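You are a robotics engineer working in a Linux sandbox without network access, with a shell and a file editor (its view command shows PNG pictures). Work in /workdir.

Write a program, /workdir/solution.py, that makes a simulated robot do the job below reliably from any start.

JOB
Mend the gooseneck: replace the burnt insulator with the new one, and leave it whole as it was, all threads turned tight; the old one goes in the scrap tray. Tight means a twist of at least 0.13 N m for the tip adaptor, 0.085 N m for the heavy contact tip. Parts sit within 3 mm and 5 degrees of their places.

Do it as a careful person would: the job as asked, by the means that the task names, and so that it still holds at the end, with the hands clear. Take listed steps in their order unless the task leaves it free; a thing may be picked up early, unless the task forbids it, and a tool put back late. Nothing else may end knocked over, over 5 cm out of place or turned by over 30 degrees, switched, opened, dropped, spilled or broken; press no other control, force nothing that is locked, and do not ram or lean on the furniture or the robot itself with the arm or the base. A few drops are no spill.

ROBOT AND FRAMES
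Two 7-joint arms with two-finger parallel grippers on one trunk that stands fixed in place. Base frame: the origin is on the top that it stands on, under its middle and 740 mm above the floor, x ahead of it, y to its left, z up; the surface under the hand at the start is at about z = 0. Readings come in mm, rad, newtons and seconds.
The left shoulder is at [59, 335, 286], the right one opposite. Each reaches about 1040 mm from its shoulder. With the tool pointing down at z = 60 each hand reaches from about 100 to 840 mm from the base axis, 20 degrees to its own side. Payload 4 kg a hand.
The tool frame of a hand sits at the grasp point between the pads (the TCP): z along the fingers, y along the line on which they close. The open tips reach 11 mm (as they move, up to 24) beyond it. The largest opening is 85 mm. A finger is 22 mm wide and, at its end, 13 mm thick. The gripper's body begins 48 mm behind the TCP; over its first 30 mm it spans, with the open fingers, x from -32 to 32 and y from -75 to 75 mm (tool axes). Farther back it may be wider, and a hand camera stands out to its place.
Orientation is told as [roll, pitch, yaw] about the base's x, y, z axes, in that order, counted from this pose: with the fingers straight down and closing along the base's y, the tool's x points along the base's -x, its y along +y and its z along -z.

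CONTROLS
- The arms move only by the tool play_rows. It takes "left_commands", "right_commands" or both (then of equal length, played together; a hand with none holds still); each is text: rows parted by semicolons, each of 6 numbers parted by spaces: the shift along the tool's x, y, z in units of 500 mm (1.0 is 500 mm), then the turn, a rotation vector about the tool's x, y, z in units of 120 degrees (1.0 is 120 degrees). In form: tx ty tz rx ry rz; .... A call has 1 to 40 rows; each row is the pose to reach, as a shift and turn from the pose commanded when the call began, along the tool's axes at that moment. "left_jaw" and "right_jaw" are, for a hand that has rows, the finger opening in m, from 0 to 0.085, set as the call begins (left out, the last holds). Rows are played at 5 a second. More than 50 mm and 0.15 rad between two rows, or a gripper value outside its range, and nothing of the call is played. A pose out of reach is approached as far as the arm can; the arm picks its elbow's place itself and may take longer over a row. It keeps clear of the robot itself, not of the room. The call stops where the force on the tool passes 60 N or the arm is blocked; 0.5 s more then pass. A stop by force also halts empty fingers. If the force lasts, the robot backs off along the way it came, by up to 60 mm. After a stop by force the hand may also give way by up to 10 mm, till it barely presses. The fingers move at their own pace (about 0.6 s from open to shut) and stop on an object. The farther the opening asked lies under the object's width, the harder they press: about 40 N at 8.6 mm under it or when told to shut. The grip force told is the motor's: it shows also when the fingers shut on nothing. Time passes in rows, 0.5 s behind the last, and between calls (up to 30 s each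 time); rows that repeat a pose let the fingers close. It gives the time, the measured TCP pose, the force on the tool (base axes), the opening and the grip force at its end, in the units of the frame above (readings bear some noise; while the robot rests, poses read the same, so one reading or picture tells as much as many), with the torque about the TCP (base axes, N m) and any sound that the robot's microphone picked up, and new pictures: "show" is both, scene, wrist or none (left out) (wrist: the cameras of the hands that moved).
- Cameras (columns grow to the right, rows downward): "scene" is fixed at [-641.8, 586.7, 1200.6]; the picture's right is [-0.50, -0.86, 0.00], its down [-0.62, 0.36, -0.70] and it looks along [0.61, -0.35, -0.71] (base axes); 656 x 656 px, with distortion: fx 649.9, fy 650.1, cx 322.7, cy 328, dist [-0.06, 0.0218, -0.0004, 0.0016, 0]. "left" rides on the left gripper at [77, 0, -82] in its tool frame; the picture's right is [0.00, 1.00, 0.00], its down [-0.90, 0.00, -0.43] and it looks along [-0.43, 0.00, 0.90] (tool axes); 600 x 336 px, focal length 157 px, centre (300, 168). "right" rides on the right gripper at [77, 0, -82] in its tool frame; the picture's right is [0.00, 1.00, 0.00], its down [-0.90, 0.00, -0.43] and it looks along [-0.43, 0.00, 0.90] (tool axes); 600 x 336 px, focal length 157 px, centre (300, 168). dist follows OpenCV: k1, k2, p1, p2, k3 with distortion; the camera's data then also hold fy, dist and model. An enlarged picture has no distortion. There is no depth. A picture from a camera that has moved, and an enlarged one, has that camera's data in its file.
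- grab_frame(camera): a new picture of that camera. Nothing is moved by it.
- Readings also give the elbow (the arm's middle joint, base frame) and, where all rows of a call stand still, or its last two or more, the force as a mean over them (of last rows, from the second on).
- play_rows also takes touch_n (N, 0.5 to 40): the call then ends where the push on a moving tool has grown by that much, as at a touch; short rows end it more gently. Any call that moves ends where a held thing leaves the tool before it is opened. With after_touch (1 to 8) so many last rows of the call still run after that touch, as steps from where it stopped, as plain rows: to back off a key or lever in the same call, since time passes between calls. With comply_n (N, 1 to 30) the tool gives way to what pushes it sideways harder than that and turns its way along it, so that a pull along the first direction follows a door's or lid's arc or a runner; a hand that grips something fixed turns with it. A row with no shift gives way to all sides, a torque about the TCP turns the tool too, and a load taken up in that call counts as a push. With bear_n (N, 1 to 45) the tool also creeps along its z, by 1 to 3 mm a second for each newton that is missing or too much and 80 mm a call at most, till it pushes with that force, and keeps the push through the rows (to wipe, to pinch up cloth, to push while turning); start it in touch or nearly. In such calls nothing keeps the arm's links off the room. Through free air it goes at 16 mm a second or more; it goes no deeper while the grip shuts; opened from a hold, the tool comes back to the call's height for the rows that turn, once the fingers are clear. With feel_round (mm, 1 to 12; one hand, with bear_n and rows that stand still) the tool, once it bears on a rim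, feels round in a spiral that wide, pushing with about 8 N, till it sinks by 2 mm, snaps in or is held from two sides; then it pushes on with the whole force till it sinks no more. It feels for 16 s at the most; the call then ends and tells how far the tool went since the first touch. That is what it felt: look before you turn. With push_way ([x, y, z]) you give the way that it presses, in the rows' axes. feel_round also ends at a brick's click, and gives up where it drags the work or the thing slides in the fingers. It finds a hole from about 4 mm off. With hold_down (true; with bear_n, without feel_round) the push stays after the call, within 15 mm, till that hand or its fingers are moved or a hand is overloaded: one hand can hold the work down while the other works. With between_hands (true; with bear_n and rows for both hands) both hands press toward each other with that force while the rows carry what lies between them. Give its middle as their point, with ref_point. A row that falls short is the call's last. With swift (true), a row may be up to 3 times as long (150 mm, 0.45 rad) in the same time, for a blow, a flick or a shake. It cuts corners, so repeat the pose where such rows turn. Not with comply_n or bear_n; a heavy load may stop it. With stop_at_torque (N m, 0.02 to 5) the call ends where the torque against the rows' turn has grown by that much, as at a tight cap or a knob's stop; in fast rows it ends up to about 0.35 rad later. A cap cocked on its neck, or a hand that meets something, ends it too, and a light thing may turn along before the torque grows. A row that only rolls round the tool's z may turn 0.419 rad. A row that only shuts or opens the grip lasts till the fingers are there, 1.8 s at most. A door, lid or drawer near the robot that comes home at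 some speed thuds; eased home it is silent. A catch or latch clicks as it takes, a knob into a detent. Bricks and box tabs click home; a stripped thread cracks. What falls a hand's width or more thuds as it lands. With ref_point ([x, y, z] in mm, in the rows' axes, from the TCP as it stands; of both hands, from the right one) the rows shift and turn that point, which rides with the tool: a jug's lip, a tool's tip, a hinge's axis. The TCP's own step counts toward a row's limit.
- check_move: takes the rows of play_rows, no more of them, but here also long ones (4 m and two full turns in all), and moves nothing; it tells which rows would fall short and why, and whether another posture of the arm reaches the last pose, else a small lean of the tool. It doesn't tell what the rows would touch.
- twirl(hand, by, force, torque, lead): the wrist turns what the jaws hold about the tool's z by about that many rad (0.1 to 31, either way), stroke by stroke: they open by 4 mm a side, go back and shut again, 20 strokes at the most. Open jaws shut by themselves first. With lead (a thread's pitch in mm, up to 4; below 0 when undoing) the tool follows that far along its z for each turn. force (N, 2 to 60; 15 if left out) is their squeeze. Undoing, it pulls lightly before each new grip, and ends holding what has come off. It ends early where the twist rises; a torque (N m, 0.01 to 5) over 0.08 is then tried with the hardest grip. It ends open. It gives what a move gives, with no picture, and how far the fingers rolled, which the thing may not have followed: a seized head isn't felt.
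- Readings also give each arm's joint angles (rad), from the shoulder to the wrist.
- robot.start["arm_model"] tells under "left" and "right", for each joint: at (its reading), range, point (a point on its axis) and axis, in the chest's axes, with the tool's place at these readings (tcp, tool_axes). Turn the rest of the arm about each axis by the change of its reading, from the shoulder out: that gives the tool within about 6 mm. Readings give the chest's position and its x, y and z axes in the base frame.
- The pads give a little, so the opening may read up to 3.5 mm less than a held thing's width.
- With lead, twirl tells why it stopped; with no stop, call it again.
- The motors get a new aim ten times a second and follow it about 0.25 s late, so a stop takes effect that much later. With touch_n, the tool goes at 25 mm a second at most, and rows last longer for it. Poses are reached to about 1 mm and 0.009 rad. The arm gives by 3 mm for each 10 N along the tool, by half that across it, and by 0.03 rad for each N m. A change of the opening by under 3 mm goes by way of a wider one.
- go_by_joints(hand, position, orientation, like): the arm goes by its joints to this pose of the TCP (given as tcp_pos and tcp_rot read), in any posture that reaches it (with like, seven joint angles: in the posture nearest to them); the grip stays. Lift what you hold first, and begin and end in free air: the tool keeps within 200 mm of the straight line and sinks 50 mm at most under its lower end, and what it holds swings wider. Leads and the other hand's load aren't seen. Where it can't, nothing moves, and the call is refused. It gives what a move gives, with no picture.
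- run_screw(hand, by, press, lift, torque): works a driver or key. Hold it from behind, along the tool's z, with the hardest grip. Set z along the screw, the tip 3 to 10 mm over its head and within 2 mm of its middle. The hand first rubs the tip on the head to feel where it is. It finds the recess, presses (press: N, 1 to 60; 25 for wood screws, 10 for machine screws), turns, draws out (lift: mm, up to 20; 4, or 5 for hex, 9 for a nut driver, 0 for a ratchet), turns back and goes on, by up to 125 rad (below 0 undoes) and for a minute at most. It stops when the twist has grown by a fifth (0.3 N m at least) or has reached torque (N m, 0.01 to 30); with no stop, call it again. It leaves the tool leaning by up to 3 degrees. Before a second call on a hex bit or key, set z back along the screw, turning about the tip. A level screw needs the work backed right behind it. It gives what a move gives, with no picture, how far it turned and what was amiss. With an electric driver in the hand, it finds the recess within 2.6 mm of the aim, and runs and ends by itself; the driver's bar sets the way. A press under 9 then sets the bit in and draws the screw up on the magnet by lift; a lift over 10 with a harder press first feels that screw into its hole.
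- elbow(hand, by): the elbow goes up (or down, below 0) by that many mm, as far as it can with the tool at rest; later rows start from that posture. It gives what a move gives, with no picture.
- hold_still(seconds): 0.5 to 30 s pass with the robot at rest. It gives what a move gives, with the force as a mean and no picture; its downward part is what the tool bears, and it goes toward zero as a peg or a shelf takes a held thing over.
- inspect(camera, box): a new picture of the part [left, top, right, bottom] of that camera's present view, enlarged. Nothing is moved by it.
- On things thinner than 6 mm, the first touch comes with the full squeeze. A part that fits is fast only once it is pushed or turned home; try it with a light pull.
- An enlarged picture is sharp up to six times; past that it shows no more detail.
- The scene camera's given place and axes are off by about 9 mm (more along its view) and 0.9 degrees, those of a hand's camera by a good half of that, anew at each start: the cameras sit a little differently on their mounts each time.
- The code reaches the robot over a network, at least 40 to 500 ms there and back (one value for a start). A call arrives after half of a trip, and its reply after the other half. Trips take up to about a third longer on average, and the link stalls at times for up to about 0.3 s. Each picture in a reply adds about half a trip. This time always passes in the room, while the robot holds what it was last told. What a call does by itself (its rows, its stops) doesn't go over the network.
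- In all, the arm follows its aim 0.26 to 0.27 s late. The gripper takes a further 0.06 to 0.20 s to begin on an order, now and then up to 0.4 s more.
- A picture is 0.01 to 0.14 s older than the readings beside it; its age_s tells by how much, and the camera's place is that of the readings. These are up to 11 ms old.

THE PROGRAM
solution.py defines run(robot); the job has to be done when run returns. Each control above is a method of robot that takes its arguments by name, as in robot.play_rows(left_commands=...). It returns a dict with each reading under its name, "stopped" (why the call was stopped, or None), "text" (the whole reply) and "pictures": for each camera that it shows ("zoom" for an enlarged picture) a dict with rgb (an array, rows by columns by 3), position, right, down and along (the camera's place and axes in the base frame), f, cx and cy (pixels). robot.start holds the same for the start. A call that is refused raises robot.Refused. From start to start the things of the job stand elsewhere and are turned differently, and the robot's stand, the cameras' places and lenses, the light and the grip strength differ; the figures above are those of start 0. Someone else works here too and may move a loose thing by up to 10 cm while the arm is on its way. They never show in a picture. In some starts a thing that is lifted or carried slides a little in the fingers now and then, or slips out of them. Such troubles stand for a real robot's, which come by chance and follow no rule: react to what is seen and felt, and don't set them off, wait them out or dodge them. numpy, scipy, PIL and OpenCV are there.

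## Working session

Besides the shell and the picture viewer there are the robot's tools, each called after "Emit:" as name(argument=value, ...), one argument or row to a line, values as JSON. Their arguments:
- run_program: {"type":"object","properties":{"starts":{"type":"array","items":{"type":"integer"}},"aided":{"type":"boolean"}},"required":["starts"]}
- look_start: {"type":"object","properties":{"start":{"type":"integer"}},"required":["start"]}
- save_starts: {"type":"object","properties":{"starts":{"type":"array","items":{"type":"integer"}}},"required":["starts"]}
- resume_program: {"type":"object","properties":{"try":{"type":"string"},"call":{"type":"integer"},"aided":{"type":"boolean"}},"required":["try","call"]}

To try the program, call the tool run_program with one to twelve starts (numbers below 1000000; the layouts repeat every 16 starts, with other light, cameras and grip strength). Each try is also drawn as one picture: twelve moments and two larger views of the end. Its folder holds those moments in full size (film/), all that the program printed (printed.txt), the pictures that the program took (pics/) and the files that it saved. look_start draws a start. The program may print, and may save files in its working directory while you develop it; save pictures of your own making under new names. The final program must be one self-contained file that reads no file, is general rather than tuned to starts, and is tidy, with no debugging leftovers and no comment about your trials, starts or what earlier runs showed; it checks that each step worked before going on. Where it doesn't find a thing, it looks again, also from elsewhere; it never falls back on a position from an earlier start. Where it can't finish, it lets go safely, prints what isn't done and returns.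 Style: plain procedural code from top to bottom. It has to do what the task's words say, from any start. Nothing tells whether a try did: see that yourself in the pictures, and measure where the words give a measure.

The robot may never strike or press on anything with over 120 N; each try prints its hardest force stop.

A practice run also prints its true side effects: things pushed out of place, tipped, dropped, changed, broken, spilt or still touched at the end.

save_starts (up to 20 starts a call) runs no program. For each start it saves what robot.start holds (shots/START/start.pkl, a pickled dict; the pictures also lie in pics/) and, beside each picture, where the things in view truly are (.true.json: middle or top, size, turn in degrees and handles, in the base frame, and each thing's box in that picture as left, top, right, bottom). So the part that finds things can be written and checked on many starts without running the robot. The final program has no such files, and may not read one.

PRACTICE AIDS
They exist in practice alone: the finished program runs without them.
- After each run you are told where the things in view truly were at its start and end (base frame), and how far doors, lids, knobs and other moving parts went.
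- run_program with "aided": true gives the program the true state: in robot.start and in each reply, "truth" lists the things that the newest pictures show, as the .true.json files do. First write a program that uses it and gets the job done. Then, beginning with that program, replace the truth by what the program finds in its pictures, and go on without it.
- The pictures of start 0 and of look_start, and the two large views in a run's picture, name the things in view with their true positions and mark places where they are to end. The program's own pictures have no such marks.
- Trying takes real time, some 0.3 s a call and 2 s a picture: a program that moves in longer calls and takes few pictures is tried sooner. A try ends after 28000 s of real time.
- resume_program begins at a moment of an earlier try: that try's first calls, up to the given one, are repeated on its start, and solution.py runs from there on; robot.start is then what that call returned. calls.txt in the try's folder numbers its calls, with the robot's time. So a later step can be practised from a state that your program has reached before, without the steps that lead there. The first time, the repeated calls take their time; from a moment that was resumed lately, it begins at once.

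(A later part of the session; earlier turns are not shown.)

```bash
cd /workdir && cat src/1_head.py src/3_move.py
```

```text
"""Mends the gooseneck: swaps its burnt insulator for the new one.

One arm, the worker, takes off the nozzle and the spatter guard, unscrews the "head" (adaptor,
diffuser and contact tip in one piece), stands them on the bench, swaps the insulators and builds
all up again. The other arm helps with what lies out of the worker's reach.

Lengths are in mm, angles in rad. A pose of a hand is [x, y, z, yaw, pitch] of its TCP.
A place of a part is [x, y, z, heading, lean]: the middle of its foot and the way its axis points.
A site of a large thing is [x, y, yaw].
"""
import re
from itertools import product
from types import SimpleNamespace

import cv2
import numpy as np
from scipy.optimize import least_squares
from scipy.spatial.distance import cdist
from scipy.spatial.transform import Rotation

HANDS = ('left', 'right')
SHOULDER = {'left': np.array([60.0, 330.0, 286.0]), 'right': np.array([60.0, -330.0, 286.0])}
UPPER_ARM, FOREARM, HAND = 421, 314, 309  # from joint to joint, and on to the TCP
OUTWARD = {'left': 1, 'right': -1}
TURN = 2 * np.pi
HEX = TURN / 6
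DOWN = np.diag([-1.0, 1.0, -1.0])
UP = np.array([0.0, 0.0, 1.0])
X, Y, Z, YAW, PITCH = np.eye(5)
ROLLS = np.arange(0.35, TURN - 0.3, 0.35)  # yaws that the wrist allows, from the arm's bearing
FINE_ROLLS = np.arange(0.35, TURN - 0.3, 0.175)
PITCHES = (0, -0.3, 0.3, -0.45, 0.45, -0.6, 0.6)
SLANTS = (-0.6, -0.75, 0.75, 0.9, 1.05)  # pitches for reaching in under something

LEAD = 1.25  # of the adaptor's thread
THREAD = 4.5  # how far the head sinks as it is screwed in
SLIDE = 20  # how far a carried part is allowed for to hang lower than it was gripped
SPACING = 130  # between parts on the bench, so that the hand fits between them
TIGHT = 0.19  # N m on the tip, which passes through both threads
FLANK = 1.7  # the width of the lying nozzle's flanks, which mirror the bench
SURE = 0.4  # the least likeness at which a part counts as seen on the gooseneck

# Ranges of log(red/green), log(blue/green) and log(brightness), counted from the bench's wood.
COLOURS = {
    'wood': ((-0.06, 0.07), (-0.14, 0.10), (-1.0, 0.6)),
    'plate': ((-0.30, -0.13), (0.26, 0.47), (-2.0, -0.45)),
    'blue': ((-0.80, -0.22), (0.50, 1.20), (-1.3, 0.4)),
    'yellow': ((-0.05, 0.22), (-1.60, -0.25), (-1.3, 0.7)),
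    'white': ((-0.22, -0.05), (0.10, 0.36), (-0.4, 1.3)),
    'steel': ((-0.35, -0.02), (0.10, 0.50), (-0.6, 1.5)),
    'red': ((0.22, 1.60), (-0.05, 0.50), (-1.9, 0.6)),
    'green': ((-0.90, -0.20), (-0.25, 0.19), (-1.7, 0.6)),
    'copper': ((0.15, 0.80), (-0.50, 0.08), (-1.5, 0.9)),
    'glint': ((-0.12, 0.80), (-0.50, 0.35), (-1.5, 1.5)),
    'burnt': ((-0.10, 0.35), (-0.45, 0.40), (-2.5, -0.4)),
}

# shape: stretches (from height, radius, to height, radius, colour) along the axis; bore: radius
# of the opening on top; home: height of the foot on the gooseneck; draw: how far it is lifted to
# come off; grip: height of the TCP over the foot, and width: between the pads there; waist: the
# height at which it is gripped when it lies; sure: the least likeness at which it counts as seen
# on the bench.
PARTS = {
    'nozzle': SimpleNamespace(
        shape=[(0, 14, 62, 14, 'steel'), (62, 14, 80, 11.5, 'steel')],
        bore=9, home=125, draw=120, grip=48, width=27.7, waist=42, sure=0.61),
    'guard': SimpleNamespace(
        shape=[(0, 10.3, 14, 10.3, 'green')],
        bore=7.7, home=171, draw=50, grip=26.5, width=20.2, waist=7, sure=0.55),
    'head': SimpleNamespace(
        shape=[(12, 9, 23, 9, 'yellow'), (23, 9.2, 41, 9.2, 'white'),
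               (41, 6.5, 58, 6.5, 'copper'), (58, 5.8, 72.5, 3.5, 'copper')],
        bore=0, home=130, draw=35, grip=69.5, width=12.5, waist=31, sure=0.46),
    'burnt insulator': SimpleNamespace(
        shape=[(0, 10.5, 16, 10.5, 'burnt')],
        bore=0, home=125, draw=35, grip=26.5, width=20.7, waist=8, sure=0.55),
    'new insulator': SimpleNamespace(
        shape=[(0, 10.5, 16, 10.5, 'red')],
        bore=7.5, home=125, draw=35, grip=26.5, width=20.7, waist=8, sure=0.55),
}

# Styles of grasp. depth: how far the hand, once it has come down, goes on along its fingers.
PLAIN = SimpleNamespace(rolls=ROLLS, pitches=[0], offsets=[0], depth=0)
CRAMPED = SimpleNamespace(rolls=FINE_ROLLS, pitches=PITCHES, offsets=[0, -6, 6], depth=0)
SLANTING = SimpleNamespace(rolls=FINE_ROLLS, pitches=SLANTS, offsets=[0, -6, 6], depth=50)

CELL = 5
GRID = np.stack(np.meshgrid(np.arange(-400, 900, CELL), np.arange(-800, 800, CELL),
                            indexing='ij'), -1).astype(float)

S = SimpleNamespace()  # what is known of the robot and the bench; filled by begin()


class Setback(Exception):
    """A try that failed and may be made again."""


def unit(vectors):
    return vectors / (np.linalg.norm(vectors, axis=-1, keepdims=True) + 1e-9)


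def toward(angle):
    return np.array([np.cos(angle), np.sin(angle), 0.0])


def apart(points, point):
    """Distance as seen from above."""
    return np.linalg.norm(points[..., :2] - point[:2], axis=-1)


def lattice(*ranges):
    """All combinations of the given values, one to a row."""
    return np.stack(np.meshgrid(*ranges, indexing='ij'), -1).reshape(-1, len(ranges)).astype(float)


def border(left, right, half_width, z, count=9):
    """Points round a rectangle."""
    return np.vstack([lattice(np.linspace(left, right, count), [-half_width, half_width], [z]),
                      lattice([left, right], np.linspace(-half_width, half_width, count), [z])])


def placed(points, site):
    """Points given in the frame of a thing at that site, in the base frame."""
    return Rotation.from_euler('z', site[2]).apply(points) + [site[0], site[1], 0]


def within(points, site, left, right, half_width):
    """Whether the points lie over that rectangle of a thing."""
    offsets = points[..., :2] - site[:2]
    along, across = offsets @ toward(site[2])[:2], offsets @ toward(site[2] + np.pi / 2)[:2]
    return (left < along) & (along < right) & (np.abs(across) < half_width)


def cell_of(points):
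    """Indices into the grid over the bench."""
    cells = np.round((points[:, :2] - GRID[0, 0]) / CELL).astype(int)
    return tuple(np.clip(cells, 0, np.subtract(GRID.shape[:2], 1)).T)


def other(hand):
    return HANDS[hand == 'left']


def call(name, **arguments):
    reply = getattr(S.robot, name)(**arguments)
    S.read.update(reply)
    return reply


# ---------------------------------------------------------------- moving an arm

def frame(pose):
    return Rotation.from_euler('ZY', pose[3:5]).as_matrix() @ DOWN


def fingers(yaw, pitch):
    """The way in which the fingers point."""
    return frame([0, 0, 0, yaw, pitch])[:, 2]


def tool(hand):
    """Measured place and axes of the TCP."""
    axes = Rotation.from_euler('xyz', S.read[hand + '_tcp_rot']).as_matrix() @ DOWN
    return np.array(S.read[hand + '_tcp_pos'], float), axes


def bearing(hand, point):
    return np.arctan2(point[1] - SHOULDER[hand][1], point[0] - SHOULDER[hand][0])


def pose_at(hand, point, yaw, pitch=0.0):
    """A pose whose yaw is wound as the wrist has to take it."""
    return np.r_[point[:3], bearing(hand, point) + (yaw - bearing(hand, point)) % TURN, pitch]


def take_measured_aim(hand):
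    position, axes = tool(hand)
    yaw = np.arctan2(-axes[0, 1], axes[1, 1])
    S.aim[hand] = pose_at(hand, position, yaw, np.arctan2(-axes[:, 2] @ toward(yaw), -axes[2, 2]))
    S.axes[hand] = axes


def rows_along(start, way, step, turn=0.14):
    rows = []
    for end in way:
        change = end - start
        count = int(np.ceil(max(np.linalg.norm(change[:3]) / step, np.linalg.norm(change[3:]) / turn, 1e-9)))
        rows += [start + change * (index + 1) / count for index in range(count)]
        start = end
    return rows


def commands(hand, rows):
    lines, last = [], np.zeros(3)
    for row in rows:
        turn = Rotation.from_matrix(S.axes[hand].T @ frame(row)).as_rotvec()
        if np.linalg.norm(turn - last) > np.pi:
            turn -= TURN * unit(turn)
        last = turn
        shift = (row[:3] - S.aim[hand][:3]) @ S.axes[hand]
        lines.append(' '.join('%.6f' % value for value in np.r_[shift / 500, turn / (TURN / 3)]))
    return {hand + '_commands': '; '.join(lines)}


def barred(hand, goal):
    """Whether the arm was held up, in this step of the job, at or on its way to such a goal."""
    return any(arm == hand and np.linalg.norm((goal - pose) * [1, 1, 1, 100, 100]) < 40
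               for arm, pose in S.barred)


def play(hand, way, step=40, jaw=None, **options):
    """Moves through these poses. Tells whether the move ended early."""
    if jaw is not None:
        options[hand + '_jaw'] = jaw / 1000
    rows = rows_along(S.aim[hand], way, step)
    for first in range(0, len(rows), 40):
        batch, start = rows[first:first + 40], S.aim[hand]
        reply = call('play_rows', **commands(hand, batch), **options)
        stopped, short = reply['stopped'] or '', 'out of reach' in reply['text']
        if "row's line" in reply['text']:
            line = batch[-1] - start
            share = (tool(hand)[0] - start[:3]) @ line[:3] / (line[:3] @ line[:3] + 1e-9)
            S.aim[hand] = start + share * line
            S.axes[hand] = frame(S.aim[hand])
        elif stopped or short or 'bear_n' in options:
            take_measured_aim(hand)
        else:
            S.aim[hand], S.axes[hand] = batch[-1], frame(batch[-1])
            sag = tool(hand)[0][2] - batch[-1][2]
            settled = len(batch) > 1 and np.allclose(*batch[-2:]) and abs(reply[hand + '_force'][2]) < 3
            if settled and abs(sag) > 2.5:  # a push leaves the commanded pose deeper than it reads
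                S.aim[hand] = batch[-1] + sag * Z
        if 'left the tool' in stopped and S.load[hand]:
            raise Setback('the %s slipped out of the fingers' % lose(hand))
        leant = 'leant on' in reply['text'] and not barred(hand, S.goal[hand])
        if leant or 'limit' in stopped or 'blocked' in stopped:
            S.barred.append((hand, S.goal[hand]))
            raise Setback('the %s arm was held up' % hand)
        if stopped or short:
            return True
    return False


def shift(hand, change, step=40, **options):
    return play(hand, [S.aim[hand] + change], step, **options)


def set_jaw(hand, width):
    """Gives the opening that the fingers come to."""
    play(hand, [S.aim[hand]], jaw=width)
    return S.read[hand + '_grip_width']


def first_short_row(hand, rows):
    """Index of the first of these poses that the arm would not get to, or None."""
    text = call('check_move', **commands(hand, rows))['text']
    if 'every row is in reach' in text:
        return None
    row = re.search(r'row (\d+)', text)
    return int(row.group(1)) - 1 if row else 0


def lower(hand, goal, beyond, step):
    """Goes over the goal and straight down. Gives the height left if something is touched, else 0."""
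    play(hand, [S.aim[hand] + (goal[:2] - tool(hand)[0][:2]) @ np.array([X, Y])] * 2)
    stopped = shift(hand, (goal[2] - beyond - S.aim[hand][2]) * Z, step, touch_n=3)
    return tool(hand)[0][2] - goal[2] if stopped else 0


# ---------------------------------------------------------------- keeping clear

def balls(points, radius):
    return np.column_stack([points, np.full(len(points), radius)])


def clutter():
    """Points on the rims of all that hides the bench and is none of the known things."""
    rim = GRID[(cv2.dilate(S.bare.astype(np.uint8), np.ones((3, 3))) > 0) & ~S.bare]
    unknown = ~within(rim, S.neck, -63, 137, 60) & (apart(rim, S.neck) < 700)
    unknown &= rim @ S.forward[:2] < S.front - 10
    if S.tray is not None:
        unknown &= ~within(rim, S.tray, -85, 85, 70)
    return np.vstack([np.insert(rim[unknown], 2, z, axis=1) for z in (12, 38)])


def leaflet_points():
    sheet = on_sheet(np.linspace(-215, 215, 19), np.linspace(5, 255, 12))
    return sheet[:0] if S.leaflet is None else placed(sheet, S.leaflet)


def obstacles(hand, target=None):
    """What is in a hand's way, as balls (x, y, z, radius), without what is right at the target."""
    plate = lattice(np.linspace(-42, 116, 14), np.linspace(-39, 39, 7), [4])
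    block = lattice(np.linspace(36, 79, 5), np.linspace(-18, 18, 4), [34])
    neck = np.vstack([np.linspace([45, 0, 45], [0, 0, 95], 7), [[0, 0, 108]]])
    mast = lattice([0], [0], np.arange(20, 400, 20))
    column = np.linspace([1, 1, 0], [1, 1, 1], 13) * SHOULDER[other(hand)]
    things = [balls(placed(plate, S.neck), 7), balls(placed(block, S.neck), 9),
              balls(placed(neck, S.neck), 17), balls(mast, 27), balls(column[:3], 46),
              balls(column[3:], 36), balls(clutter(), 3), balls(leaflet_points(), 18)]
    if S.tray is not None:
        things.append(balls(placed(border(-63, 63, 48, 21, 16), S.tray), 5))
    for name, place in S.place.items():
        if target is None or apart(place, target) > 5:
            heights = np.linspace(radius_of(name) / 2, length_of(name) - radius_of(name) / 2, 6)
            things.append(balls(point_on(place, heights[:, None]), radius_of(name)))
    things = np.vstack(things)
    return things if target is None or not on_neck(target) else things[apart(things, target) > 20]


def room(hand, poses, jaw, things, slack=0):
    """The least distance from the hand, at any of these poses, to the things, the bench and
    the wall, which counts as that much farther off."""
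    half = jaw / 2
    boxes = [((-20, -half - 35, -48), (20, half + 35, -14)), ((-34, -70, -85), (34, 70, -48)),
             ((-62, -46, -370), (45, 46, -70)), ((40, -22, -120), (108, 22, -72)),
             ((40, -50, -180), (103, 50, -140)), ((-11, -half - 14, -14), (11, half + 14, 24))]
    load = S.load[hand]
    if load:
        ends = np.array([load.foot, load.foot + length_of(load.name) * load.axis])
        girth = radius_of(load.name) * np.sqrt(np.maximum(1 - load.axis ** 2, 0))
        boxes.append((ends.min(0) - girth, ends.max(0) + girth + SLIDE * UP))
    middle, size = np.mean(boxes, 1), np.ptp(boxes, axis=1) / 2
    least = np.inf
    for pose in poses:
        axes = frame(pose)
        near = things[np.linalg.norm(things[:, :3] - pose[:3] + 140 * axes[:, 2], axis=1) < 300]
        outside = np.abs(((near[:, :3] - pose[:3]) @ axes)[:, None] - middle) - size
        gaps = np.linalg.norm(np.maximum(outside, 0), axis=-1) - near[:, 3:]
        least = min(least, gaps.min(initial=np.inf))
        for normal, offset in ((UP, 0), (S.forward, S.wall - slack)):
            gaps = pose[:3] @ normal - offset + middle @ (normal @ axes) - size @ np.abs(normal @ axes)
            least = min(least, gaps[:5].min())  # the fingertips may come down to the bench
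        if least < 0:
            break
    return least


def wrist_of(pose):
    return pose[:3] - HAND * fingers(*pose[3:])


def high_elbow(hand, pose):
    """Where the elbow is at that pose if it stays on top."""
    line = wrist_of(pose) - SHOULDER[hand]
    span, line = np.linalg.norm(line), unit(line)
    along = np.clip((span ** 2 + UPPER_ARM ** 2 - FOREARM ** 2) / (2 * span), 0, UPPER_ARM)
    return SHOULDER[hand] + along * line + np.sqrt(UPPER_ARM ** 2 - along ** 2) * unit(UP - line[2] * line)


def arm_room(hand, pose, sheet):
    """The least distance from the arm's links to the leaflet, over which a stretched arm passes low."""
    links = np.linspace([SHOULDER[hand], wrist_of(pose)], high_elbow(hand, pose), 12).reshape(-1, 3)
    return cdist(links, sheet).min(initial=np.inf) - 68


def in_reach(hand, pose):
    roll = pose[3] - bearing(hand, wrist_of(pose))
    return (250 < np.linalg.norm(wrist_of(pose) - SHOULDER[hand]) < 728
            and apart(pose, SHOULDER[hand]) > 120 and 0.3 < roll < TURN - 0.3)


def onward(pose, distance):
    """The shift by that distance along the fingers."""
    return np.r_[distance * fingers(*pose[3:]), 0, 0]


def ranked(hand, poses, jaw, target=None, least=2, depth=0):
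    """Those of the poses that are in reach and have at least that room, also above them and that
    deep onward: the handiest first, and of those turned alike only the one with most room."""
    things, sheet, best = obstacles(hand, target), leaflet_points(), {}
    low, high = S.window if target is not None and on_neck(target) else (-np.inf, np.inf)
    for pose in poses:
        if in_reach(hand, pose) and low + 0.35 < pose[3] < high - 0.35:
            way = [pose + onward(pose, step) for step in range(depth, 0, -25)]
            way += [pose + rise * Z for rise in (0, 20, 45)]
            gap = min(room(hand, way, jaw, things), arm_room(hand, way[0], sheet), 15)
            cost = 0.4 * abs(pose[3] - S.aim[hand][3]) + 6 * abs(pose[4]) - 0.2 * gap - 2 * min(gap, 2)
            turn = tuple(pose[3:].round(2))
            if gap > least and (turn not in best or cost < best[turn][0] - 0.3):
                best[turn] = cost, pose
    return [pose for _, pose in sorted(best.values(), key=lambda pair: pair[0])]


def swing(hand, start, end, bulge):
    """Poses from start to end on an arc round the arm's base, bulging sideways by that angle."""
    ends = np.array([[apart(pose, SHOULDER[hand]), bearing(hand, pose), *pose[2:]] for pose in (start, end)])
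    arc = np.linspace(*ends, len(rows_along(start, [end], 33)) + 1 + round(20 * abs(bulge)))
    arc += bulge * np.sin(np.linspace(0, np.pi, len(arc)))[:, None] * [0, 1, 0, 1, 0]
    return [np.r_[SHOULDER[hand][:2] + radius * toward(angle)[:2], rest] for radius, angle, *rest in arc]


def route(hand, goal, end, jaw, things):
    """A clear way to the end pose, from which the hand can go on to the goal, or None."""
    start, checks = S.aim[hand], 0
    slack = max(13, 16 - room(hand, [start + 300 * Z], jaw, things[:0]))  # no height gets it off the wall
    for bulge in (0, 0.3, -0.3):
        for height in (0, 110, 160, 210, 260, 295, 330, 370):
            arc = swing(hand, *(pose + max(height - pose[2], 0) * Z for pose in (start, end)), bulge)
            if height and height <= min(start[2], end[2]) or room(hand, arc, jaw, things, slack) < 15:
                continue
            rows = rows_along(start, arc + [end], 40)
            rows = rows[:-1:len(rows) // 38 + 1] + [end, goal]
            short, checks = first_short_row(hand, rows), checks + 1
            if short is None:
                return arc + [end, end]
            if short >= len(rows) - 2 or checks == 4:
                return None
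            if checks % 2 == 0:
                break
    return None


def elbow_swing(hand):
    """How far the elbow has swung out sideways."""
    sideways = toward(bearing(hand, wrist_of(S.aim[hand])) + np.pi / 2)
    return abs((S.read[hand + '_elbow'] - SHOULDER[hand]) @ sideways)


def raise_elbow(hand, limit):
    """Brings the elbow back on top if it has swung out that far, as it may meet the wall."""
    if elbow_swing(hand) > limit:
        missing = high_elbow(hand, S.aim[hand])[2] - S.read[hand + '_elbow'][2]
        call('elbow', hand=hand, by=float(max(missing, 5)))


def follow(hand, way, jaw):
    """Plays a way through the air; in pieces if the hand leans, as the elbow then tends to swing out.
    Turns back if it stays out. Tells whether it got to the end."""
    if max(abs(S.aim[hand][4]), abs(way[-1][4])) < 0.2:
        return not play(hand, way, jaw=jaw)
    rows = [S.aim[hand]] + rows_along(S.aim[hand], way[:-1], 40)
    limit = max(elbow_swing(hand) + 20, 120)
    for first in range(1, len(rows), 3):
        if play(hand, rows[first:first + 3], jaw=jaw):
            return False
        raise_elbow(hand, 45)
        if elbow_swing(hand) > limit:
            play(hand, rows[first + 1::-1])
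            return False
    return not play(hand, way[-2:])


def travel(hand, goals, above=0, jaw=None):
    raise_elbow(hand, 70)
    things, width = obstacles(hand), max(jaw or 0, S.read[hand + '_grip_width'])
    for goal in [goal for goal in goals if not barred(hand, goal)][:30]:
        way = abs(goal[3] - S.aim[hand][3]) < 4.7 and route(hand, goal, goal + above * Z, width, things)
        if way:
            S.resting[hand], S.goal[hand] = False, goal
            if follow(hand, way, jaw):
                return goal
    return None


def retreat(hand):
    """Brings a low hand high up and to half its reach, from where it gets on most easily. It starts
    on the very line by which it came down, as that may be the only one clear of the robot itself."""
    if S.aim[hand][2] > 340:
        return False
    if apart(S.goal[hand], S.aim[hand]) < 10:
        play(hand, [np.r_[S.goal[hand][:2], S.aim[hand][2:]]])
    angle = bearing(hand, S.aim[hand])
    poses = [np.r_[SHOULDER[hand][:2] + 420 * toward(angle + turn)[:2], 360, yaw + turn, 0]
             for turn in (0.3 * OUTWARD[hand], 0) for yaw in (angle + np.pi, S.aim[hand][3])]
    return travel(hand, poses) is not None


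def go(hand, goals, above=0, jaw=None):
    """Brings the hand, clear of all things, that far above the first of the goals that it can get
    to. Gives that goal, or None."""
    if not goals:
        return None
    if not S.resting[other(hand)]:
        rest(other(hand))
    joints = S.read[hand + '_joint angles']
    if not S.load[hand] and (abs(joints[2]) > 1.7 or joints[5] < 0):  # this narrows the wrist's range
        rest(hand)
    goal = travel(hand, goals, above, jaw)
    return travel(hand, goals, above, jaw) if goal is None and retreat(hand) else goal


def overhead(hand, point, height=290, roll=np.pi):
    """Poses high over the point, or as near to it as the arm gets, by preference at that roll."""
    point = point[:2] + max(S.wall + 110 - point[:2] @ S.forward[:2], 0) * S.forward[:2]
    angle = bearing(hand, point)
    radius = np.clip(apart(point, SHOULDER[hand]), 260, 650)
    spot = SHOULDER[hand][:2] + radius * toward(angle)[:2]
    return [np.r_[spot, height, angle + turn, 0] for turn in sorted(ROLLS, key=lambda turn: abs(turn - roll))]


def parking_pose(hand, turn, radius):
    angle = bearing(hand, S.neck) + OUTWARD[hand] * turn
    return np.r_[SHOULDER[hand][:2] + radius * toward(angle)[:2], 440, angle + np.pi, 0]


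def go_by_joints(hand, pose, like):
    """Goes to a high pose in a posture like these angles of the joints after the first one.
    Where that is refused, the hand stays as it is."""
    try:
        call('go_by_joints', hand=hand, position=pose[:3].tolist(),
             orientation=[0, pose[4], (pose[3] + np.pi) % TURN - np.pi],
             like=[OUTWARD[hand] * (np.pi - pose[3]), *like])
    except S.robot.Refused as refusal:
        print('The %s arm stays where it is: %s' % (hand, refusal))
    take_measured_aim(hand)


def unflip_wrist(hand):
    """Rolls the wrist back if it has turned over, which only a straight one can do on the spot."""
    roll, bend = S.read[hand + '_joint angles'][4:6]
    angle = bearing(hand, S.aim[hand])
    straight = np.r_[SHOULDER[hand][:2] + 411 * toward(angle)[:2], 386, angle + np.pi, 1.07]
    if bend < 0 and S.aim[hand][2] > 340:
        go_by_joints(hand, straight, [-0.33, 0, 2.4, roll, 0, -roll])
        go_by_joints(hand, straight - 0.2 * PITCH, [-0.33, 0, 2.4, 0, 0.3, 0])


def rest(hand):
    """Draws the arm back out of the other one's way. The helper, whose base may be close to the
    gooseneck, goes on to lean away from it."""
    retreat(hand)
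    unflip_wrist(hand)
    poses = [parking_pose(hand, 1.5, 230), parking_pose(hand, 2.7, 420)]
    if hand == S.worker or room(hand, poses, 85, obstacles(hand)) < 30:
        poses = [parking_pose(hand, 0, 230)]
    for pose in poses:
        go_by_joints(hand, pose, [0, 0, 1.4, 0, 1.76, 0])
    S.resting[hand] = True
```

```bash
cd /workdir && sed -n 262,335p src/4_job.py; cat src/2_see.py
```

```text
def grasps(hand, name, place, style):
    """The poses to which the hand comes down for gripping the part in that style."""
    poses = (standing_grasps if stands(place) else lying_grasps)(hand, name, place, style)
    if is_ring(name) and not stands(place):  # either end may become its top
        poses += lying_grasps(hand, name, end_for_end(name, place), style)
    return [pose - onward(pose, style.depth) for pose in poses]


def easy_to_grip(hand, name, place):
    return bool(ranked(hand, grasps(hand, name, place, PLAIN), opening(name)))


def in_the_way(name):
    """The parts on the bench that stand close by this one and higher than it."""
    place = S.place[name]
    return [neighbour for neighbour, spot in S.place.items()
            if stands(spot) and (length_of(neighbour) > length_of(name) or not stands(place))
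            and not (on_neck(spot) or on_neck(place) or in_tray(neighbour)) and apart(spot, place) < SPACING]


def approach(name, user):
    """Brings a hand over the part, by preference its user. Gives the hand, the style of its grasp
    and which of that style it is."""
    place, neighbours, hands = S.place[name], in_the_way(name), (user, other(user))
    styles = [PLAIN] if on_neck(place) else [PLAIN, CRAMPED]
    tries = [(hand, style, 2) for hand in hands for style in styles]
    if not on_neck(place) and not neighbours:  # room is reckoned amply, and the hand feels its way
        for style, least in ((SLANTING, 2), (CRAMPED, -3), (SLANTING, -3)):
            tries += [(hand, style, least) for hand in hands]
    for hand, style, least in tries:
        poses = grasps(hand, name, place, style)
        goals = ranked(hand, poses, opening(name), place, least, style.depth)
        goal = go(hand, goals, hover_height(name), opening(name))
        if goal is not None:
            return hand, style, [pose is goal for pose in poses].index(True)
    if neighbours:
        set_down(grab(neighbours[0], S.worker), S.worker)
        raise Setback('the %s stood in the way of the %s' % (neighbours[0], name))
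    del S.place[name]
    raise Setback('no hand can get at the %s' % name)


def hover(name, user):
    """Ends with a hand over the part, which it has just seen. Gives the hand, the pose to come
    down to and the shift from there to the grasp."""
    to_align = set(HANDS) - S.aligned
    for _ in range(6):
        if name not in S.place:
            search(name)
        expected = S.place[name]
        hand, style, index = approach(name, user)
        if hand in to_align:
            to_align.remove(hand)
            try:
                align_camera(hand, name)
            except Setback:
                del S.place[name]
                raise
        elif confirm(hand, name):
            place = S.place[name]
            if apart(place, expected) < 4 and axis_of(place) @ axis_of(expected) > 0.9:
                goal = grasps(hand, name, place, style)[index]
                inward = onward(goal, style.depth)
                if first_short_row(hand, [goal + hover_height(name) * Z, goal, goal + inward]) is None:
                    return hand, goal, inward
    raise Setback('the %s is not where it seems to be' % name)


def close_on(hand, name, goal, inward, width):
    """Goes down and in to the part and shuts the fingers, which should come to that width."""
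    play(hand, [np.r_[S.aim[hand][:3], goal[3:]]])
    free = lower(hand, goal, 0, 4) <= 3
    entry = S.aim[hand]
    if free and inward.any():

# ---------------------------------------------------------------- pictures

def log_colour(rgb):
    level = np.log(cv2.GaussianBlur(rgb.astype(np.float32), (0, 0), 0.6) + 6)
    return np.dstack([level[..., 0] - level[..., 1], level[..., 2] - level[..., 1], level.mean(-1)])


def wood_colour(views):
    """The bench's colour as one camera sees it: the large, mildly warm share of its pictures."""
    colours = np.concatenate([view.colour[::3, ::3].reshape(-1, 3) for view in views])
    warmth = colours[:, 0] - colours[:, 1]
    chosen = (warmth > 0.05) & (warmth < 0.6)
    for _ in range(4):
        if not chosen.any():
            raise Setback('the bench is not in sight')
        wood = np.median(colours[chosen], 0)
        chosen = np.abs(warmth - wood[0] + wood[1]) < 0.1
    return wood


def make_view(hand, picture):
    return SimpleNamespace(
        hand=hand, colour=log_colour(picture['rgb']), f=picture['f'],
        position=np.array(picture['position'], float),
        centre=np.array([picture['cx'], picture['cy']]) - 0.5,
        axes=np.column_stack([picture['right'], picture['down'], picture['along']]))


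def look(hand):
    view = make_view(hand, call('grab_frame', camera=hand)['pictures'][hand])
    S.views.append(view)
    return view


def zoom(hand, point, size):
    """An enlarged view, about that many mm high, around the point."""
    first, (position, axes) = S.first_view[hand]
    now, now_axes = tool(hand)
    turn = now_axes @ axes.T
    view = SimpleNamespace(hand=hand, f=first.f, centre=first.centre, axes=turn @ first.axes,
                           position=now + turn @ (first.position - position))
    whole = np.array(first.colour.shape[1::-1])
    share = np.clip(size * view.f / np.linalg.norm(point - view.position) / whole[1], 1 / 6, 0.9)
    half = np.round(whole * share / 2).astype(int)
    middle = np.clip(project(view, point), half, whole - half).astype(int)
    box = np.r_[middle - half, middle + half].tolist()
    return make_view(hand, call('inspect', camera=hand, box=box)['pictures']['zoom'])


def mask(view, colour):
    low, high = (np.array(COLOURS[colour]).T + S.wood[view.hand]).astype(float)
    return cv2.inRange(view.colour, low, high).astype(np.float32) / 255


def camera(view, mount=None):
    """Place and axes of a view's camera, with the error of its mount taken out."""
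    mount = S.mount[view.hand] if mount is None else mount
    return view.position + view.axes @ mount[:3], view.axes @ Rotation.from_rotvec(mount[3:]).as_matrix()


def project(view, points, mount=None):
    position, axes = camera(view, mount)
    seen = (points - position) @ axes
    return seen[..., :2] / np.maximum(seen[..., 2:], 1e-2) * view.f + view.centre


def sample(image, pixels, border_mode=cv2.BORDER_CONSTANT):
    pixels = np.clip(pixels, -9, 9999).astype(np.float32)
    return cv2.remap(image, pixels[..., 0], pixels[..., 1], cv2.INTER_LINEAR, borderMode=border_mode)


# ---------------------------------------------------------------- large things on the bench

def layer(views, colour, height):
    """For each cell at that height, the share of the views that show the colour there."""
    points = np.dstack([GRID, np.full(GRID.shape[:2], float(height))])
    hits, count = 0, 0
    for view in views:
        pixels = project(view, points)
        open_view = np.ones(view.colour.shape[:2], np.float32)
        open_view[200:] = 0  # the hand's own fingers
        hits += sample(mask(view, colour) * open_view, pixels)
        count += sample(open_view, pixels)
    return hits / (count + 0.3)


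def match(views, pattern, yaws, least, near=None, reach=0):
    """The site at which a pattern of (colour, weight, points) fits best, if it scores enough."""
    pad = 60
    layers = {(colour, z): np.pad(layer(views, colour, z), pad)
              for colour, _, points in pattern for z in set(points[:, 2])}
    rows, columns = GRID.shape[:2]
    allowed = True if near is None else apart(GRID, near) < reach
    best, best_score = None, least
    for yaw in yaws:
        score = np.zeros((rows, columns), np.float32)
        for colour, weight, points in pattern:
            shifts = np.round(placed(points, (0, 0, yaw))[:, :2] / CELL).astype(int) + pad
            for (i, j), z in zip(shifts, points[:, 2]):
                score += weight / len(points) * layers[colour, z][i:i + rows, j:j + columns]
        score *= allowed
        cell = np.unravel_index(np.argmax(score), score.shape)
        if score[cell] > best_score:
            best, best_score = np.r_[GRID[cell], yaw], score[cell]
    return best


def find_gooseneck(views, near=None):
    """Site of the nozzle's axis, found by the black plate and its blue block."""
    rim = border(-40, 114, 37, 10)
    pattern = [('plate', 0.3, rim), ('wood', -0.6, rim), ('wood', 0.3, border(-56, 130, 53, 0)),
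               ('blue', 0.4, lattice([60, 70, 80], [-15, 0, 15], [35]))]
    yaws = np.arange(0, TURN, 0.05) if near is None else near[2] + np.arange(-0.2, 0.2, 0.01)
    return match(views, pattern, yaws, 0.35, near, 30)


def find_tray(views):
    pattern = [('yellow', 1.0, np.vstack([border(-54, 54, 39, 15), border(-25, 25, 15, 15)])),
               ('yellow', -1.0, border(-78, 78, 63, 15))]
    return match(views, pattern, np.arange(0, np.pi, 0.1), 0.35, S.neck, 650)


def tray_is_there(view):
    """Whether the view shows the tray's floor, and no wood, where the tray is taken to be."""
    floor = placed(lattice(np.linspace(-45, 45, 7), np.linspace(-30, 30, 5), [4]), S.tray)
    pixels = project(view, floor[None])
    yellow, wood = (sample(mask(view, colour), pixels).mean() for colour in ('yellow', 'wood'))
    return yellow > 0.4 and wood < 0.1


def on_sheet(across, rises):
    """Points on the leaflet's leaning sheet, counted from the middle of its lower edge."""
    grid = lattice(across, rises)
    return np.column_stack([grid[:, 0], 0.5 * grid[:, 1], grid[:, 1]])


def find_leaflet(views):
    """Site of the leaflet, which stands behind the gooseneck and faces the same way."""
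    inside = on_sheet(np.linspace(-200, 200, 9), [10, 90, 170, 250])
    before = lattice(np.linspace(-200, 200, 9), [-12], [0])
    beside = on_sheet([-225, 225], [10, 90, 170])
    pattern = [('white', 0.6, inside), ('wood', -1.0, inside), ('wood', 0.3, before), ('wood', 0.1, beside)]
    return match(views, pattern, S.neck[2] + np.arange(-0.6, 0.6, 0.03), 0.3, S.neck, 480)


def mark_bare(views):
    """Notes the cells at which these views show the bare bench."""
    points = np.dstack([GRID, np.zeros(GRID.shape[:2])])
    for view in views:
        wood = cv2.erode(mask(view, 'wood'), np.ones((3, 3)))
        S.bare |= sample(wood, project(view, points)) > 0.9


def find_bench_ends():
    """Notes where the bare bench ends: at the wall behind the gooseneck and at the front edge."""
    S.forward = toward(S.neck[2] - np.pi / 2)
    S.wall, S.front = np.percentile(GRID[S.bare] @ S.forward[:2], [1, 99]) + [15, 0]


def floor_at(points):
    """Height of what a part would rest on there."""
    heights = 10.0 * within(points, S.neck, -48, 122, 45)
    return heights if S.tray is None else np.where(within(points, S.tray, -65, 65, 50), 4.0, heights)


# ---------------------------------------------------------------- the parts in pictures

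def axis_of(places):
    heading, lean = places[..., 3], places[..., 4]
    return np.stack([np.sin(lean) * np.cos(heading), np.sin(lean) * np.sin(heading), np.cos(lean)], -1)


def length_of(name):
    return PARTS[name].shape[-1][2]


def radius_of(name):
    return max(stretch[1] for stretch in PARTS[name].shape)


def is_ring(name):
    return length_of(name) < 2 * radius_of(name)


def point_on(places, height):
    return places[..., :3] + height * axis_of(places)


def moved_along(places, distance):
    return np.concatenate([point_on(places, distance), places[..., 3:]], -1)


def end_for_end(name, place):
    """The lying part's place with foot and top swapped."""
    return moved_along(place, length_of(name)) + np.pi * YAW


def stands(place):
    return np.cos(place[4]) > 0.7


def on_neck(place):
    return place[2] > 100


def contour(name, standing):
    """Points on a part's outline: height, radius, angle from the camera's side, the outward
    direction (along the radius, along the axis) and the colour within."""
    part = PARTS[name]
    _, _, top, top_radius, top_colour = part.shape[-1]
    foot, foot_radius, _, _, foot_colour = part.shape[0]
    circle, half = np.arange(0, TURN, TURN / 20), np.linspace(-1.3, 1.3, 8)
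    points = [(top, part.bore, a, -1, 0, top_colour) for a in circle if standing and part.bore]
    if standing and name == 'nozzle':  # its sides mirror the bench, only the rim shows
        return points + [(top, top_radius, a, 1, 0, top_colour) for a in circle]
    if standing and name == 'head':  # the tip's end face may shine
        top_colour = 'glint'
    flank, top_side = (FLANK, 0) if name == 'nozzle' else (0, np.pi)  # its end faces mirror it too
    points += [(top - 0.3, top_radius - 0.3 - flank, top_side + a, 1, 1, top_colour) for a in half]
    points += [(foot + 0.3, foot_radius - 0.3 - flank, a, 1, -1, foot_colour) for a in half]
    for low, low_radius, high, high_radius, colour in part.shape:
        for share in np.linspace(0.15, 0.85, 3 + int(high - low) // 12):
            height, radius = low + share * (high - low), low_radius + share * (high_radius - low_radius)
            points += [(height, radius - flank, a, 1, 0, colour) for a in (-np.pi / 2, np.pi / 2)]
    return points


def likeness(view, name, places, span):
    """From 0 to 1 for each place: how well the part's outline, looked at span mm to both
    sides, parts its own colour from another one."""
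    points = contour(name, stands(places[0]))
    height, radius, angle, outward, onward = (np.array([p[k] for p in points])[:, None] for k in range(5))
    colours = np.array([p[5] for p in points])
    eye = camera(view)[0]
    if name == 'nozzle' and not stands(places[0]):
        span += FLANK
    reach = max(1.2, span * view.f / np.linalg.norm(point_on(places, length_of(name)).mean(0) - eye))
    image = cv2.GaussianBlur(view.colour, (0, 0), 0.45 * reach)
    masks = {colour: cv2.GaussianBlur(mask(view, colour), (0, 0), 0.45 * reach) for colour in set(colours)}
    scores = []
    for batch in np.array_split(places, len(places) // 4000 + 1):
        axis = axis_of(batch)[:, None]
        sight = eye - point_on(batch, length_of(name) / 2)[:, None]
        facing = (sight * axis).sum(-1, keepdims=True)
        near_side = unit(sight - facing * axis) * np.where((facing > 0) | (name == 'nozzle'), 1, -1)
        radial = np.cos(angle) * near_side + np.sin(angle) * np.cross(axis, near_side)
        edge = batch[:, None, :3] + height * axis + radius * radial
        pixels = project(view, edge)
        normal = reach * unit(project(view, edge + 0.1 * (outward * radial + onward * axis)) - pixels)
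        inner, outer = (sample(image, pixels + side * normal, cv2.BORDER_REPLICATE) for side in (-1, 1))
        step = np.tanh(np.linalg.norm(outer - inner, axis=-1) / 0.3)
        for colour, own in masks.items():
            step[:, colours == colour] *= sample(own, (pixels - normal)[:, colours == colour])
        scores.append(step.mean(1))
    return np.concatenate(scores)


def fit(view, name, places, span=1.0):
    """The best of these places, bettered in the ways in which the part can move, and its likeness."""
    moves = [Z] if on_neck(places[0]) else [X, Y] if stands(places[0]) else [X, Y, 0.06 * YAW]
    return refine(view, name, places, moves, span)


def refine(view, name, places, moves, span=1.0):
    steps = lattice(*[[-1, 0, 1]] * len(moves)) @ np.array(moves)
    middle = length_of(name) / 2
    for scale in (span, span, 1, 1, 0.5, 0.5, 0.25, 0.25, 0.12):
        scores = likeness(view, name, places, max(0.6, scale))
        best = places[np.argmax(scores)]
        places = moved_along(moved_along(best, middle) + scale * steps, -middle)
    return best, scores.max()


def right_way_round(view, place):
    """The lying nozzle's place, turned end for end if its waist isn't on the side of its foot."""
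    across = np.arange(-16, 16, 0.25)[:, None] * toward(place[3] + np.pi / 2)
    cuts = point_on(place, np.arange(18.5, 62)[:, None])[:, None] + across + 6 * UP
    widths = np.convolve(sample(mask(view, 'steel'), project(view, cuts)).sum(1), np.ones(5), 'valid')
    return end_for_end('nozzle', place) if np.argmin(widths) > len(widths) / 2 else place


def around(place, reach, step, turns=(0,)):
    """Places on a square about this one."""
    shifts = np.arange(-reach, reach + 0.01, step)
    return place + lattice(shifts, shifts, [0], turns, [0])


def sight_line(view, name, place):
    return np.r_[unit(point_on(place, length_of(name)) - camera(view)[0]), 0, 0]


def locate(view, name, place, reach):
    """The part's place and likeness in a view whose camera may be nearer or farther than it seems."""
    sight = sight_line(view, name, place)
    places = np.vstack([around(place + depth * sight, reach, 1) for depth in (-7, 0, 7)])
    found, score = refine(view, name, places, [X, Y, 3 * sight] + [0.06 * YAW] * (not stands(place)))
    sight = sight_line(view, name, found)
    return found + (place[2] - found[2]) / sight[2] * sight, score


def calibrate(views, name, places):
    """Sets a camera's mount from views of one part, which each of them saw at a place of its
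    own. Gives the part's true place and the largest misfit that is left."""
    top = length_of(name) * axis_of(places[0])
    pixels = [project(view, point_on(place, length_of(name))) for view, place in zip(views, places)]

    def misfit(guess):
        point = np.r_[guess[:2], places[0][2]] + top
        errors = [(project(view, point, guess[2:]) - pixel) / view.f * np.linalg.norm(point - view.position)
                  for view, pixel in zip(views, pixels)]
        return np.r_[np.ravel(errors), 0.2 * guess[2:5] / 3.5, 0.2 * guess[5:] / 0.006]

    result = least_squares(misfit, np.r_[places[0][:2], np.zeros(6)], x_scale=[1] * 5 + [0.005] * 3)
    S.mount[views[0].hand] = result.x[2:]
    return np.r_[result.x[:2], places[0][2:]], np.abs(result.fun[:-6]).max()
```

```bash
cd /workdir && cat mk.sh; cat dev/hooks.py; cat dev/ed.py; cat dev/lg dev/lc; ls runs | tail -20; ls runs/049_start119; cat runs/049_start119/calls.txt; cat runs/049_start119/printed.txt
```

```text
#!/bin/sh
# mk.sh final | mk.sh dev [extra files]
cd /workdir
if [ "$1" = final ]; then cat src/*.py > solution.py; else shift; cat src/*.py dev/hooks.py "$@" > solution.py; fi
python3 -m py_compile solution.py && rm -rf __pycache__

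# ================= dev hooks
import pickle, traceback, time as _time
np.set_printoptions(precision=2, suppress=True, linewidth=220)
D = SimpleNamespace(f=None, pics=[], truth={}, n=0, depth=0, stage='')
def log(*a):
    if D.f is None: D.f = open('log.txt', 'w')
    print('%6.1f #%d' % (S.read['time_s'], D.n), ' ' * D.depth, *a, file=D.f, flush=True)
TN = {'nozzle': 'push-on nozzle', 'guard': 'spatter guard', 'head': 'heavy contact tip', 'burnt insulator': 'burnt insulator', 'new insulator': 'insulator'}
def tr(name):
    t = D.truth.get(TN.get(name, name))
    return 'T(%s tilt %s yaw %s @%d)' % (t['centre'], t['tilt'], t['yaw'], t['n']) if t and 'centre' in t else 'T(-)'
_call = call
def call(name, **a):
    r = _call(name, **a); D.n += 1
    if 'pictures' in r and r['pictures']:
        for t in r.get('truth') or []: D.truth[t['name']] = dict(t, n=D.n)
        for k, p in r['pictures'].items():
            if k == 'scene': continue
            q = {x: y for x, y in p.items() if x != 'rgb'}; h = a.get('camera', k)
            q.update(jpg=cv2.imencode('.png', p['rgb'])[1], hand=h, truth=r.get('truth'), n=D.n, stage=D.stage, mount=S.mount[h].copy(), wood=S.wood.get(h), aim=S.aim[h].copy(), place=dict(S.place), load=S.load[h] and vars(S.load[h]), neck=S.neck, tray=S.tray)
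            D.pics.append(q)
    if name in ('play_rows', 'go_by_joints', 'elbow'):
        h = a.get('hand') or ('left' if 'left_commands' in a else 'right')
        notes = [l[:140] for l in r['text'].split('\n') if not l.startswith(('time', 'left_', 'right_', 'chest', 'stops so far', 'hardest press')) and 'allow' not in l]
        notes = ['TOUCH' if 'as much as was asked' in l else l for l in notes]
        log('.', h[0], np.array(r[h + '_tcp_pos']), np.array(r[h + '_tcp_rot']), 'F', r[h + '_force'], 'Mz', r[h + '_moment'][2], 'w', r[h + '_grip_width'], 'e%d' % _swivel(h), 'J' + ','.join('%.1f' % q for q in r[h + '_joint angles']), {k: v for k, v in a.items() if 'commands' not in k and k not in ('like', 'push_way', 'position', 'orientation')} or '', notes or '')
        if 'left the tool' in (r['stopped'] or ''): log('TROUBLE drop')
    if name == 'check_move' and 'every row' not in r['text']: log('. check', r['text'][:200].replace('\n', ' '))
    return r
def _swivel(hand):
    position, axes = tool(hand)
    line = unit(position - 309 * axes[:, 2] - SHOULDER[hand])
    return (np.array(S.read[hand + '_elbow']) - SHOULDER[hand]) @ unit(np.cross(line, UP))
def wrap(fname, after=None):
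    f = globals()[fname]
    def g(*a, **k):
        short = [x if isinstance(x, (str, int, float, bool)) else x if isinstance(x, np.ndarray) and x.size < 7 else '[%d]' % len(x) if isinstance(x, list) else '_' for x in a]
        if after is None: log('>', fname, *short); D.stage = fname + ' ' + ' '.join(x for x in short if isinstance(x, str))
        D.depth += 1
        try: r = f(*a, **k)
        except Setback as e:
            if not getattr(e, 'told', 0): log('SETBACK', e); e.told = 1
            raise
        finally: D.depth -= 1
        if after: log('=', fname, *short, '->', after(r, *a))
        return r
    globals()[fname] = g
for n in 'find_the_gooseneck measure_the_gooseneck take_off loosen_adaptor scrap_burnt_insulator put_on screw_in_head back_off clear_hands search align_camera grab set_down release rest unscrew look_for_tray'.split(): wrap(n)
def _mid(name, p): return point_on(p, length_of(name) / 2 if name != 'head' else 52.5)
wrap('refine', lambda r, v, name, *a: '%.2f mid %s %s %s' % (r[1], _mid(name, r[0]), r[0][3:], tr(name)))
wrap('go', lambda r, *a: r)
wrap('lower', lambda r, *a: '%.1f' % r)
wrap('tighten', lambda r, *a: r)
wrap('calibrate', lambda r, *a: (r, S.mount[a[0][0].hand] * [1, 1, 1, 1e3, 1e3, 1e3]))
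wrap('wrist_limit', lambda r, h, *a: np.degrees(r - bearing(h, S.neck)).round())
for n, t in (('find_tray', 'scrap tray'), ('find_gooseneck', 'push-on nozzle'), ('find_leaflet', 'leaflet')): wrap(n, lambda r, *a, t=t: '%s %s' % (r, tr(t)))
_run = run
def run(robot):
    try: _run(robot)
    except SystemExit: pass
    except Exception: print(traceback.format_exc()[-900:]); log(traceback.format_exc())
    finally:
        pickle.dump(D.pics, open('pics.pkl', 'wb')); np.save('bare.npy', S.bare)
_refine = refine
def refine(view, name, *a):
    r = _refine(view, name, *a)
    for q in D.pics[::-1]:
        if np.allclose(q['position'], view.position) and q['f'] == view.f: q.setdefault('fits', []).append((name, r[0], r[1])); break
    return r
import re
def sub(file, old, new):
    s=open('/workdir/src/'+file).read()
    assert s.count(old)==1,(file,s.count(old),old[:80])
    open('/workdir/src/'+file,'w').write(s.replace(old,new))
def fn(file, name, new):
    s=open('/workdir/src/'+file).read()
    m=re.search(r'^def %s\(.*?(?=^def |^# ---|^class |\Z)'%name,s,re.S|re.M); assert m,name
    open('/workdir/src/'+file,'w').write(s[:m.start()]+(new.strip('\n')+'\n\n\n' if new else '')+s[m.end():])
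#!/bin/sh
# lg RUN [grep-pattern-for-start] : steps only
grep -vE "^ *[0-9.]+ #[0-9]+ +\. " /workdir/runs/$1/log.txt | cut -c1-${2:-170}
#!/bin/sh
# lc RUN startpattern nlines : with moves and checks
awk "/$2/{p=1} p" /workdir/runs/$1/log.txt | sed -E 's/would fall short: row [0-9, ]+\(/(/; s/\(1 is at the shoulder\)//; s/ +/ /g' | head -n $3 | cut -c1-${4:-170}
047_start3
047_start4
047_start5
048_start1
048_start11
048_start13
048_start4
048_start7
049_start112
049_start113
049_start114
049_start115
049_start116
049_start117
049_start118
049_start119
049_start120
049_start121
049_start122
049_start123
calls.txt
film
film.png
pics
printed.txt
solution.py
1 0.5 s check_move
2 2.0 s play_rows
3 2.7 s check_move
4 4.2 s play_rows
5 4.8 s grab_frame
6 5.6 s check_move
7 9.9 s play_rows
8 10.4 s grab_frame
9 11.2 s check_move
10 15.5 s play_rows
11 16.1 s grab_frame
12 17.1 s check_move
13 17.6 s check_move
14 18.2 s check_move
Traceback (most recent call last):
  File "solution.py", line 1586, in run
    while steps and persist(*steps[0][1:]):
                    ~~~~~~~^^^^^^^^^^^^^^^
  File "solution.py", line 1539, in persist
    step(*arguments)
    ~~~~^^^^^^^^^^^^
  File "solution.py", line 1013, in find_the_gooseneck
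    look_round(hand)
    ~~~~~~~~~~^^^^^^
  File "solution.py", line 1002, in look_round
    S.wood[hand] = wood_colour([view for view in S.views if view.hand == hand])
                   ~~~~~~~~~~~^^^^^^^^^^^^^^^^^^^^^^^^^^^^^^^^^^^^^^^^^^^^^^^^^
  File "solution.py", line 159, in wood_colour
    colours = np.concatenate([view.colour[::3, ::3].reshape(-1, 3) for view in views])
ValueError: need at least one array to concatenate
```

Emit:
save_starts(
  starts=[119],
)

```text
shots/119: start.pkl, pics/000_scene.true.json, pics/000_right.true.json, pics/000_left.true.json
```

```bash
cd /workdir && ls shots; sed -n 328,400p src/4_job.py; cat dev/starts.py
```

```text
0
1
10
11
119
12
13
14
15
2
3
4
5
6
7
8
9


def close_on(hand, name, goal, inward, width):
    """Goes down and in to the part and shuts the fingers, which should come to that width."""
    play(hand, [np.r_[S.aim[hand][:3], goal[3:]]])
    free = lower(hand, goal, 0, 4) <= 3
    entry = S.aim[hand]
    if free and inward.any():
        shift(hand, inward, 4, touch_n=3)
        free = np.linalg.norm(entry + inward - S.aim[hand]) < 4
    if not free or abs(set_jaw(hand, 0) - width) > 2:
        play(hand, [entry], 8, jaw=opening(name))
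        if not on_neck(S.place[name]):  # it may stand or lie otherwise than it seemed
            del S.place[name]
        raise Setback('the fingers do not get round the %s' % name)


def grab(name, user):
    """Grips the part and lifts it. Gives the hand that has it."""
    hand, goal, inward = hover(name, user)
    place = S.place[name]
    if is_ring(name) and axis_of(place) @ frame(goal)[:, 2] > 0:
        place = end_for_end(name, place)
    by_ends = abs(axis_of(place) @ frame(goal)[:, 1]) > 0.7
    width = PARTS[name].width if stands(place) else length_of(name) if by_ends else 2 * radius_of(name)
    close_on(hand, name, goal, inward, width)
    if name == 'head' and on_neck(place):
        unscrew(hand)
        place = np.r_[place[:2], tool(hand)[0][2] - PARTS[name].grip, 0, 0]
    position, axes = tool(hand)
    centred = [1, by_ends, 1]  # the pads centre the part between them
    S.load[hand] = SimpleNamespace(name=name, foot=(place[:3] - position) @ axes * centred,
                                   axis=unit(axis_of(place) @ frame(S.aim[hand]) * centred))
    del S.place[name]
    S.followed = []
    out = S.aim[hand] - inward
    lift = PARTS[name].draw if on_neck(place) else 35
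    play(hand, rows_along(S.aim[hand], [out, out + 12 * Z], 4) + [out + lift * Z], 12)
    check_load(hand)
    return hand


def check_load(hand):
    if S.read[hand + '_grip_width'] < 8:
        raise Setback('the %s is no longer in the fingers' % lose(hand))


def upright_pitch(hand):
    """The hand's pitch at which the part in it stands upright; a right angle if there is none."""
    x, y, z = S.load[hand].axis
    return np.pi / 2 if abs(y) > 0.7 else np.arctan2(x, -z)


def holding_pose(hand, point, height, yaw, pitch):
    """The pose that brings the held part's axis, at that height over its foot, to the point."""
    load = S.load[hand]
    offset = frame([0, 0, 0, yaw, pitch]) @ (load.foot + height * load.axis)
    return pose_at(hand, point[:3] - offset, yaw, pitch)


def upright_poses(hand, place, tilt=0.0):
    """Poses that stand the held part on the place, tilted by up to that much to ease the hand's lean."""
    tilt = np.clip(upright_pitch(hand), -tilt, tilt)
    foot = place[:3] + radius_of(S.load[hand].name) * abs(np.sin(tilt)) * UP
    pitch = upright_pitch(hand) - tilt
    return [holding_pose(hand, foot, 0, bearing(hand, place) + roll, pitch) for roll in ROLLS]


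def held_place(hand, pose):
    load, axes = S.load[hand], frame(pose)
    x, y, z = axes @ load.axis
    return np.r_[pose[:3] + axes @ load.foot, np.arctan2(y, x), np.arccos(np.clip(z, -1, 1))]


STARTS = {0: [360.4, 515.7, 416.9, 375.2, 29.0, 461.8], 1: [368.9, -72.9, 359.9, 369.3, -559.5, 381.6], 2: [376.1, -7.3, 454.4, 375.0, -509.3, 380.0], 3: [309.8, 339.9, 439.5, 373.0, 48.9, 413.1], 4: [460.0, -3.8, 360.4, 355.6, -498.5, 423.5], 5: [458.7, -31.4, 406.6, 377.6, -500.5, 388.6], 6: [372.4, -52.7, 462.4, 365.8, -401.7, 456.6], 7: [453.0, -78.8, 360.1, 412.8, -472.0, 392.4], 8: [374.4, -36.6, 468.4, 307.1, -448.2, 467.1], 9: [459.9, -2.6, 360.2, 405.3, -478.2, 415.8], 10: [306.5, 448.6, 413.7, 369.3, 71.7, 386.1], 11: [369.8, -69.1, 388.7, 354.3, -521.9, 439.5], 12: [458.6, -32.4, 360.4, 265.0, -266.9, 467.8], 13: [372.6, -51.3, 359.8, 410.7, -560.1, 381.6], 14: [459.5, -25.5, 360.3, 294.5, -456.6, 429.0], 15: [342.3, 307.1, 409.4, 460.0, 8.6, 360.7]}
```

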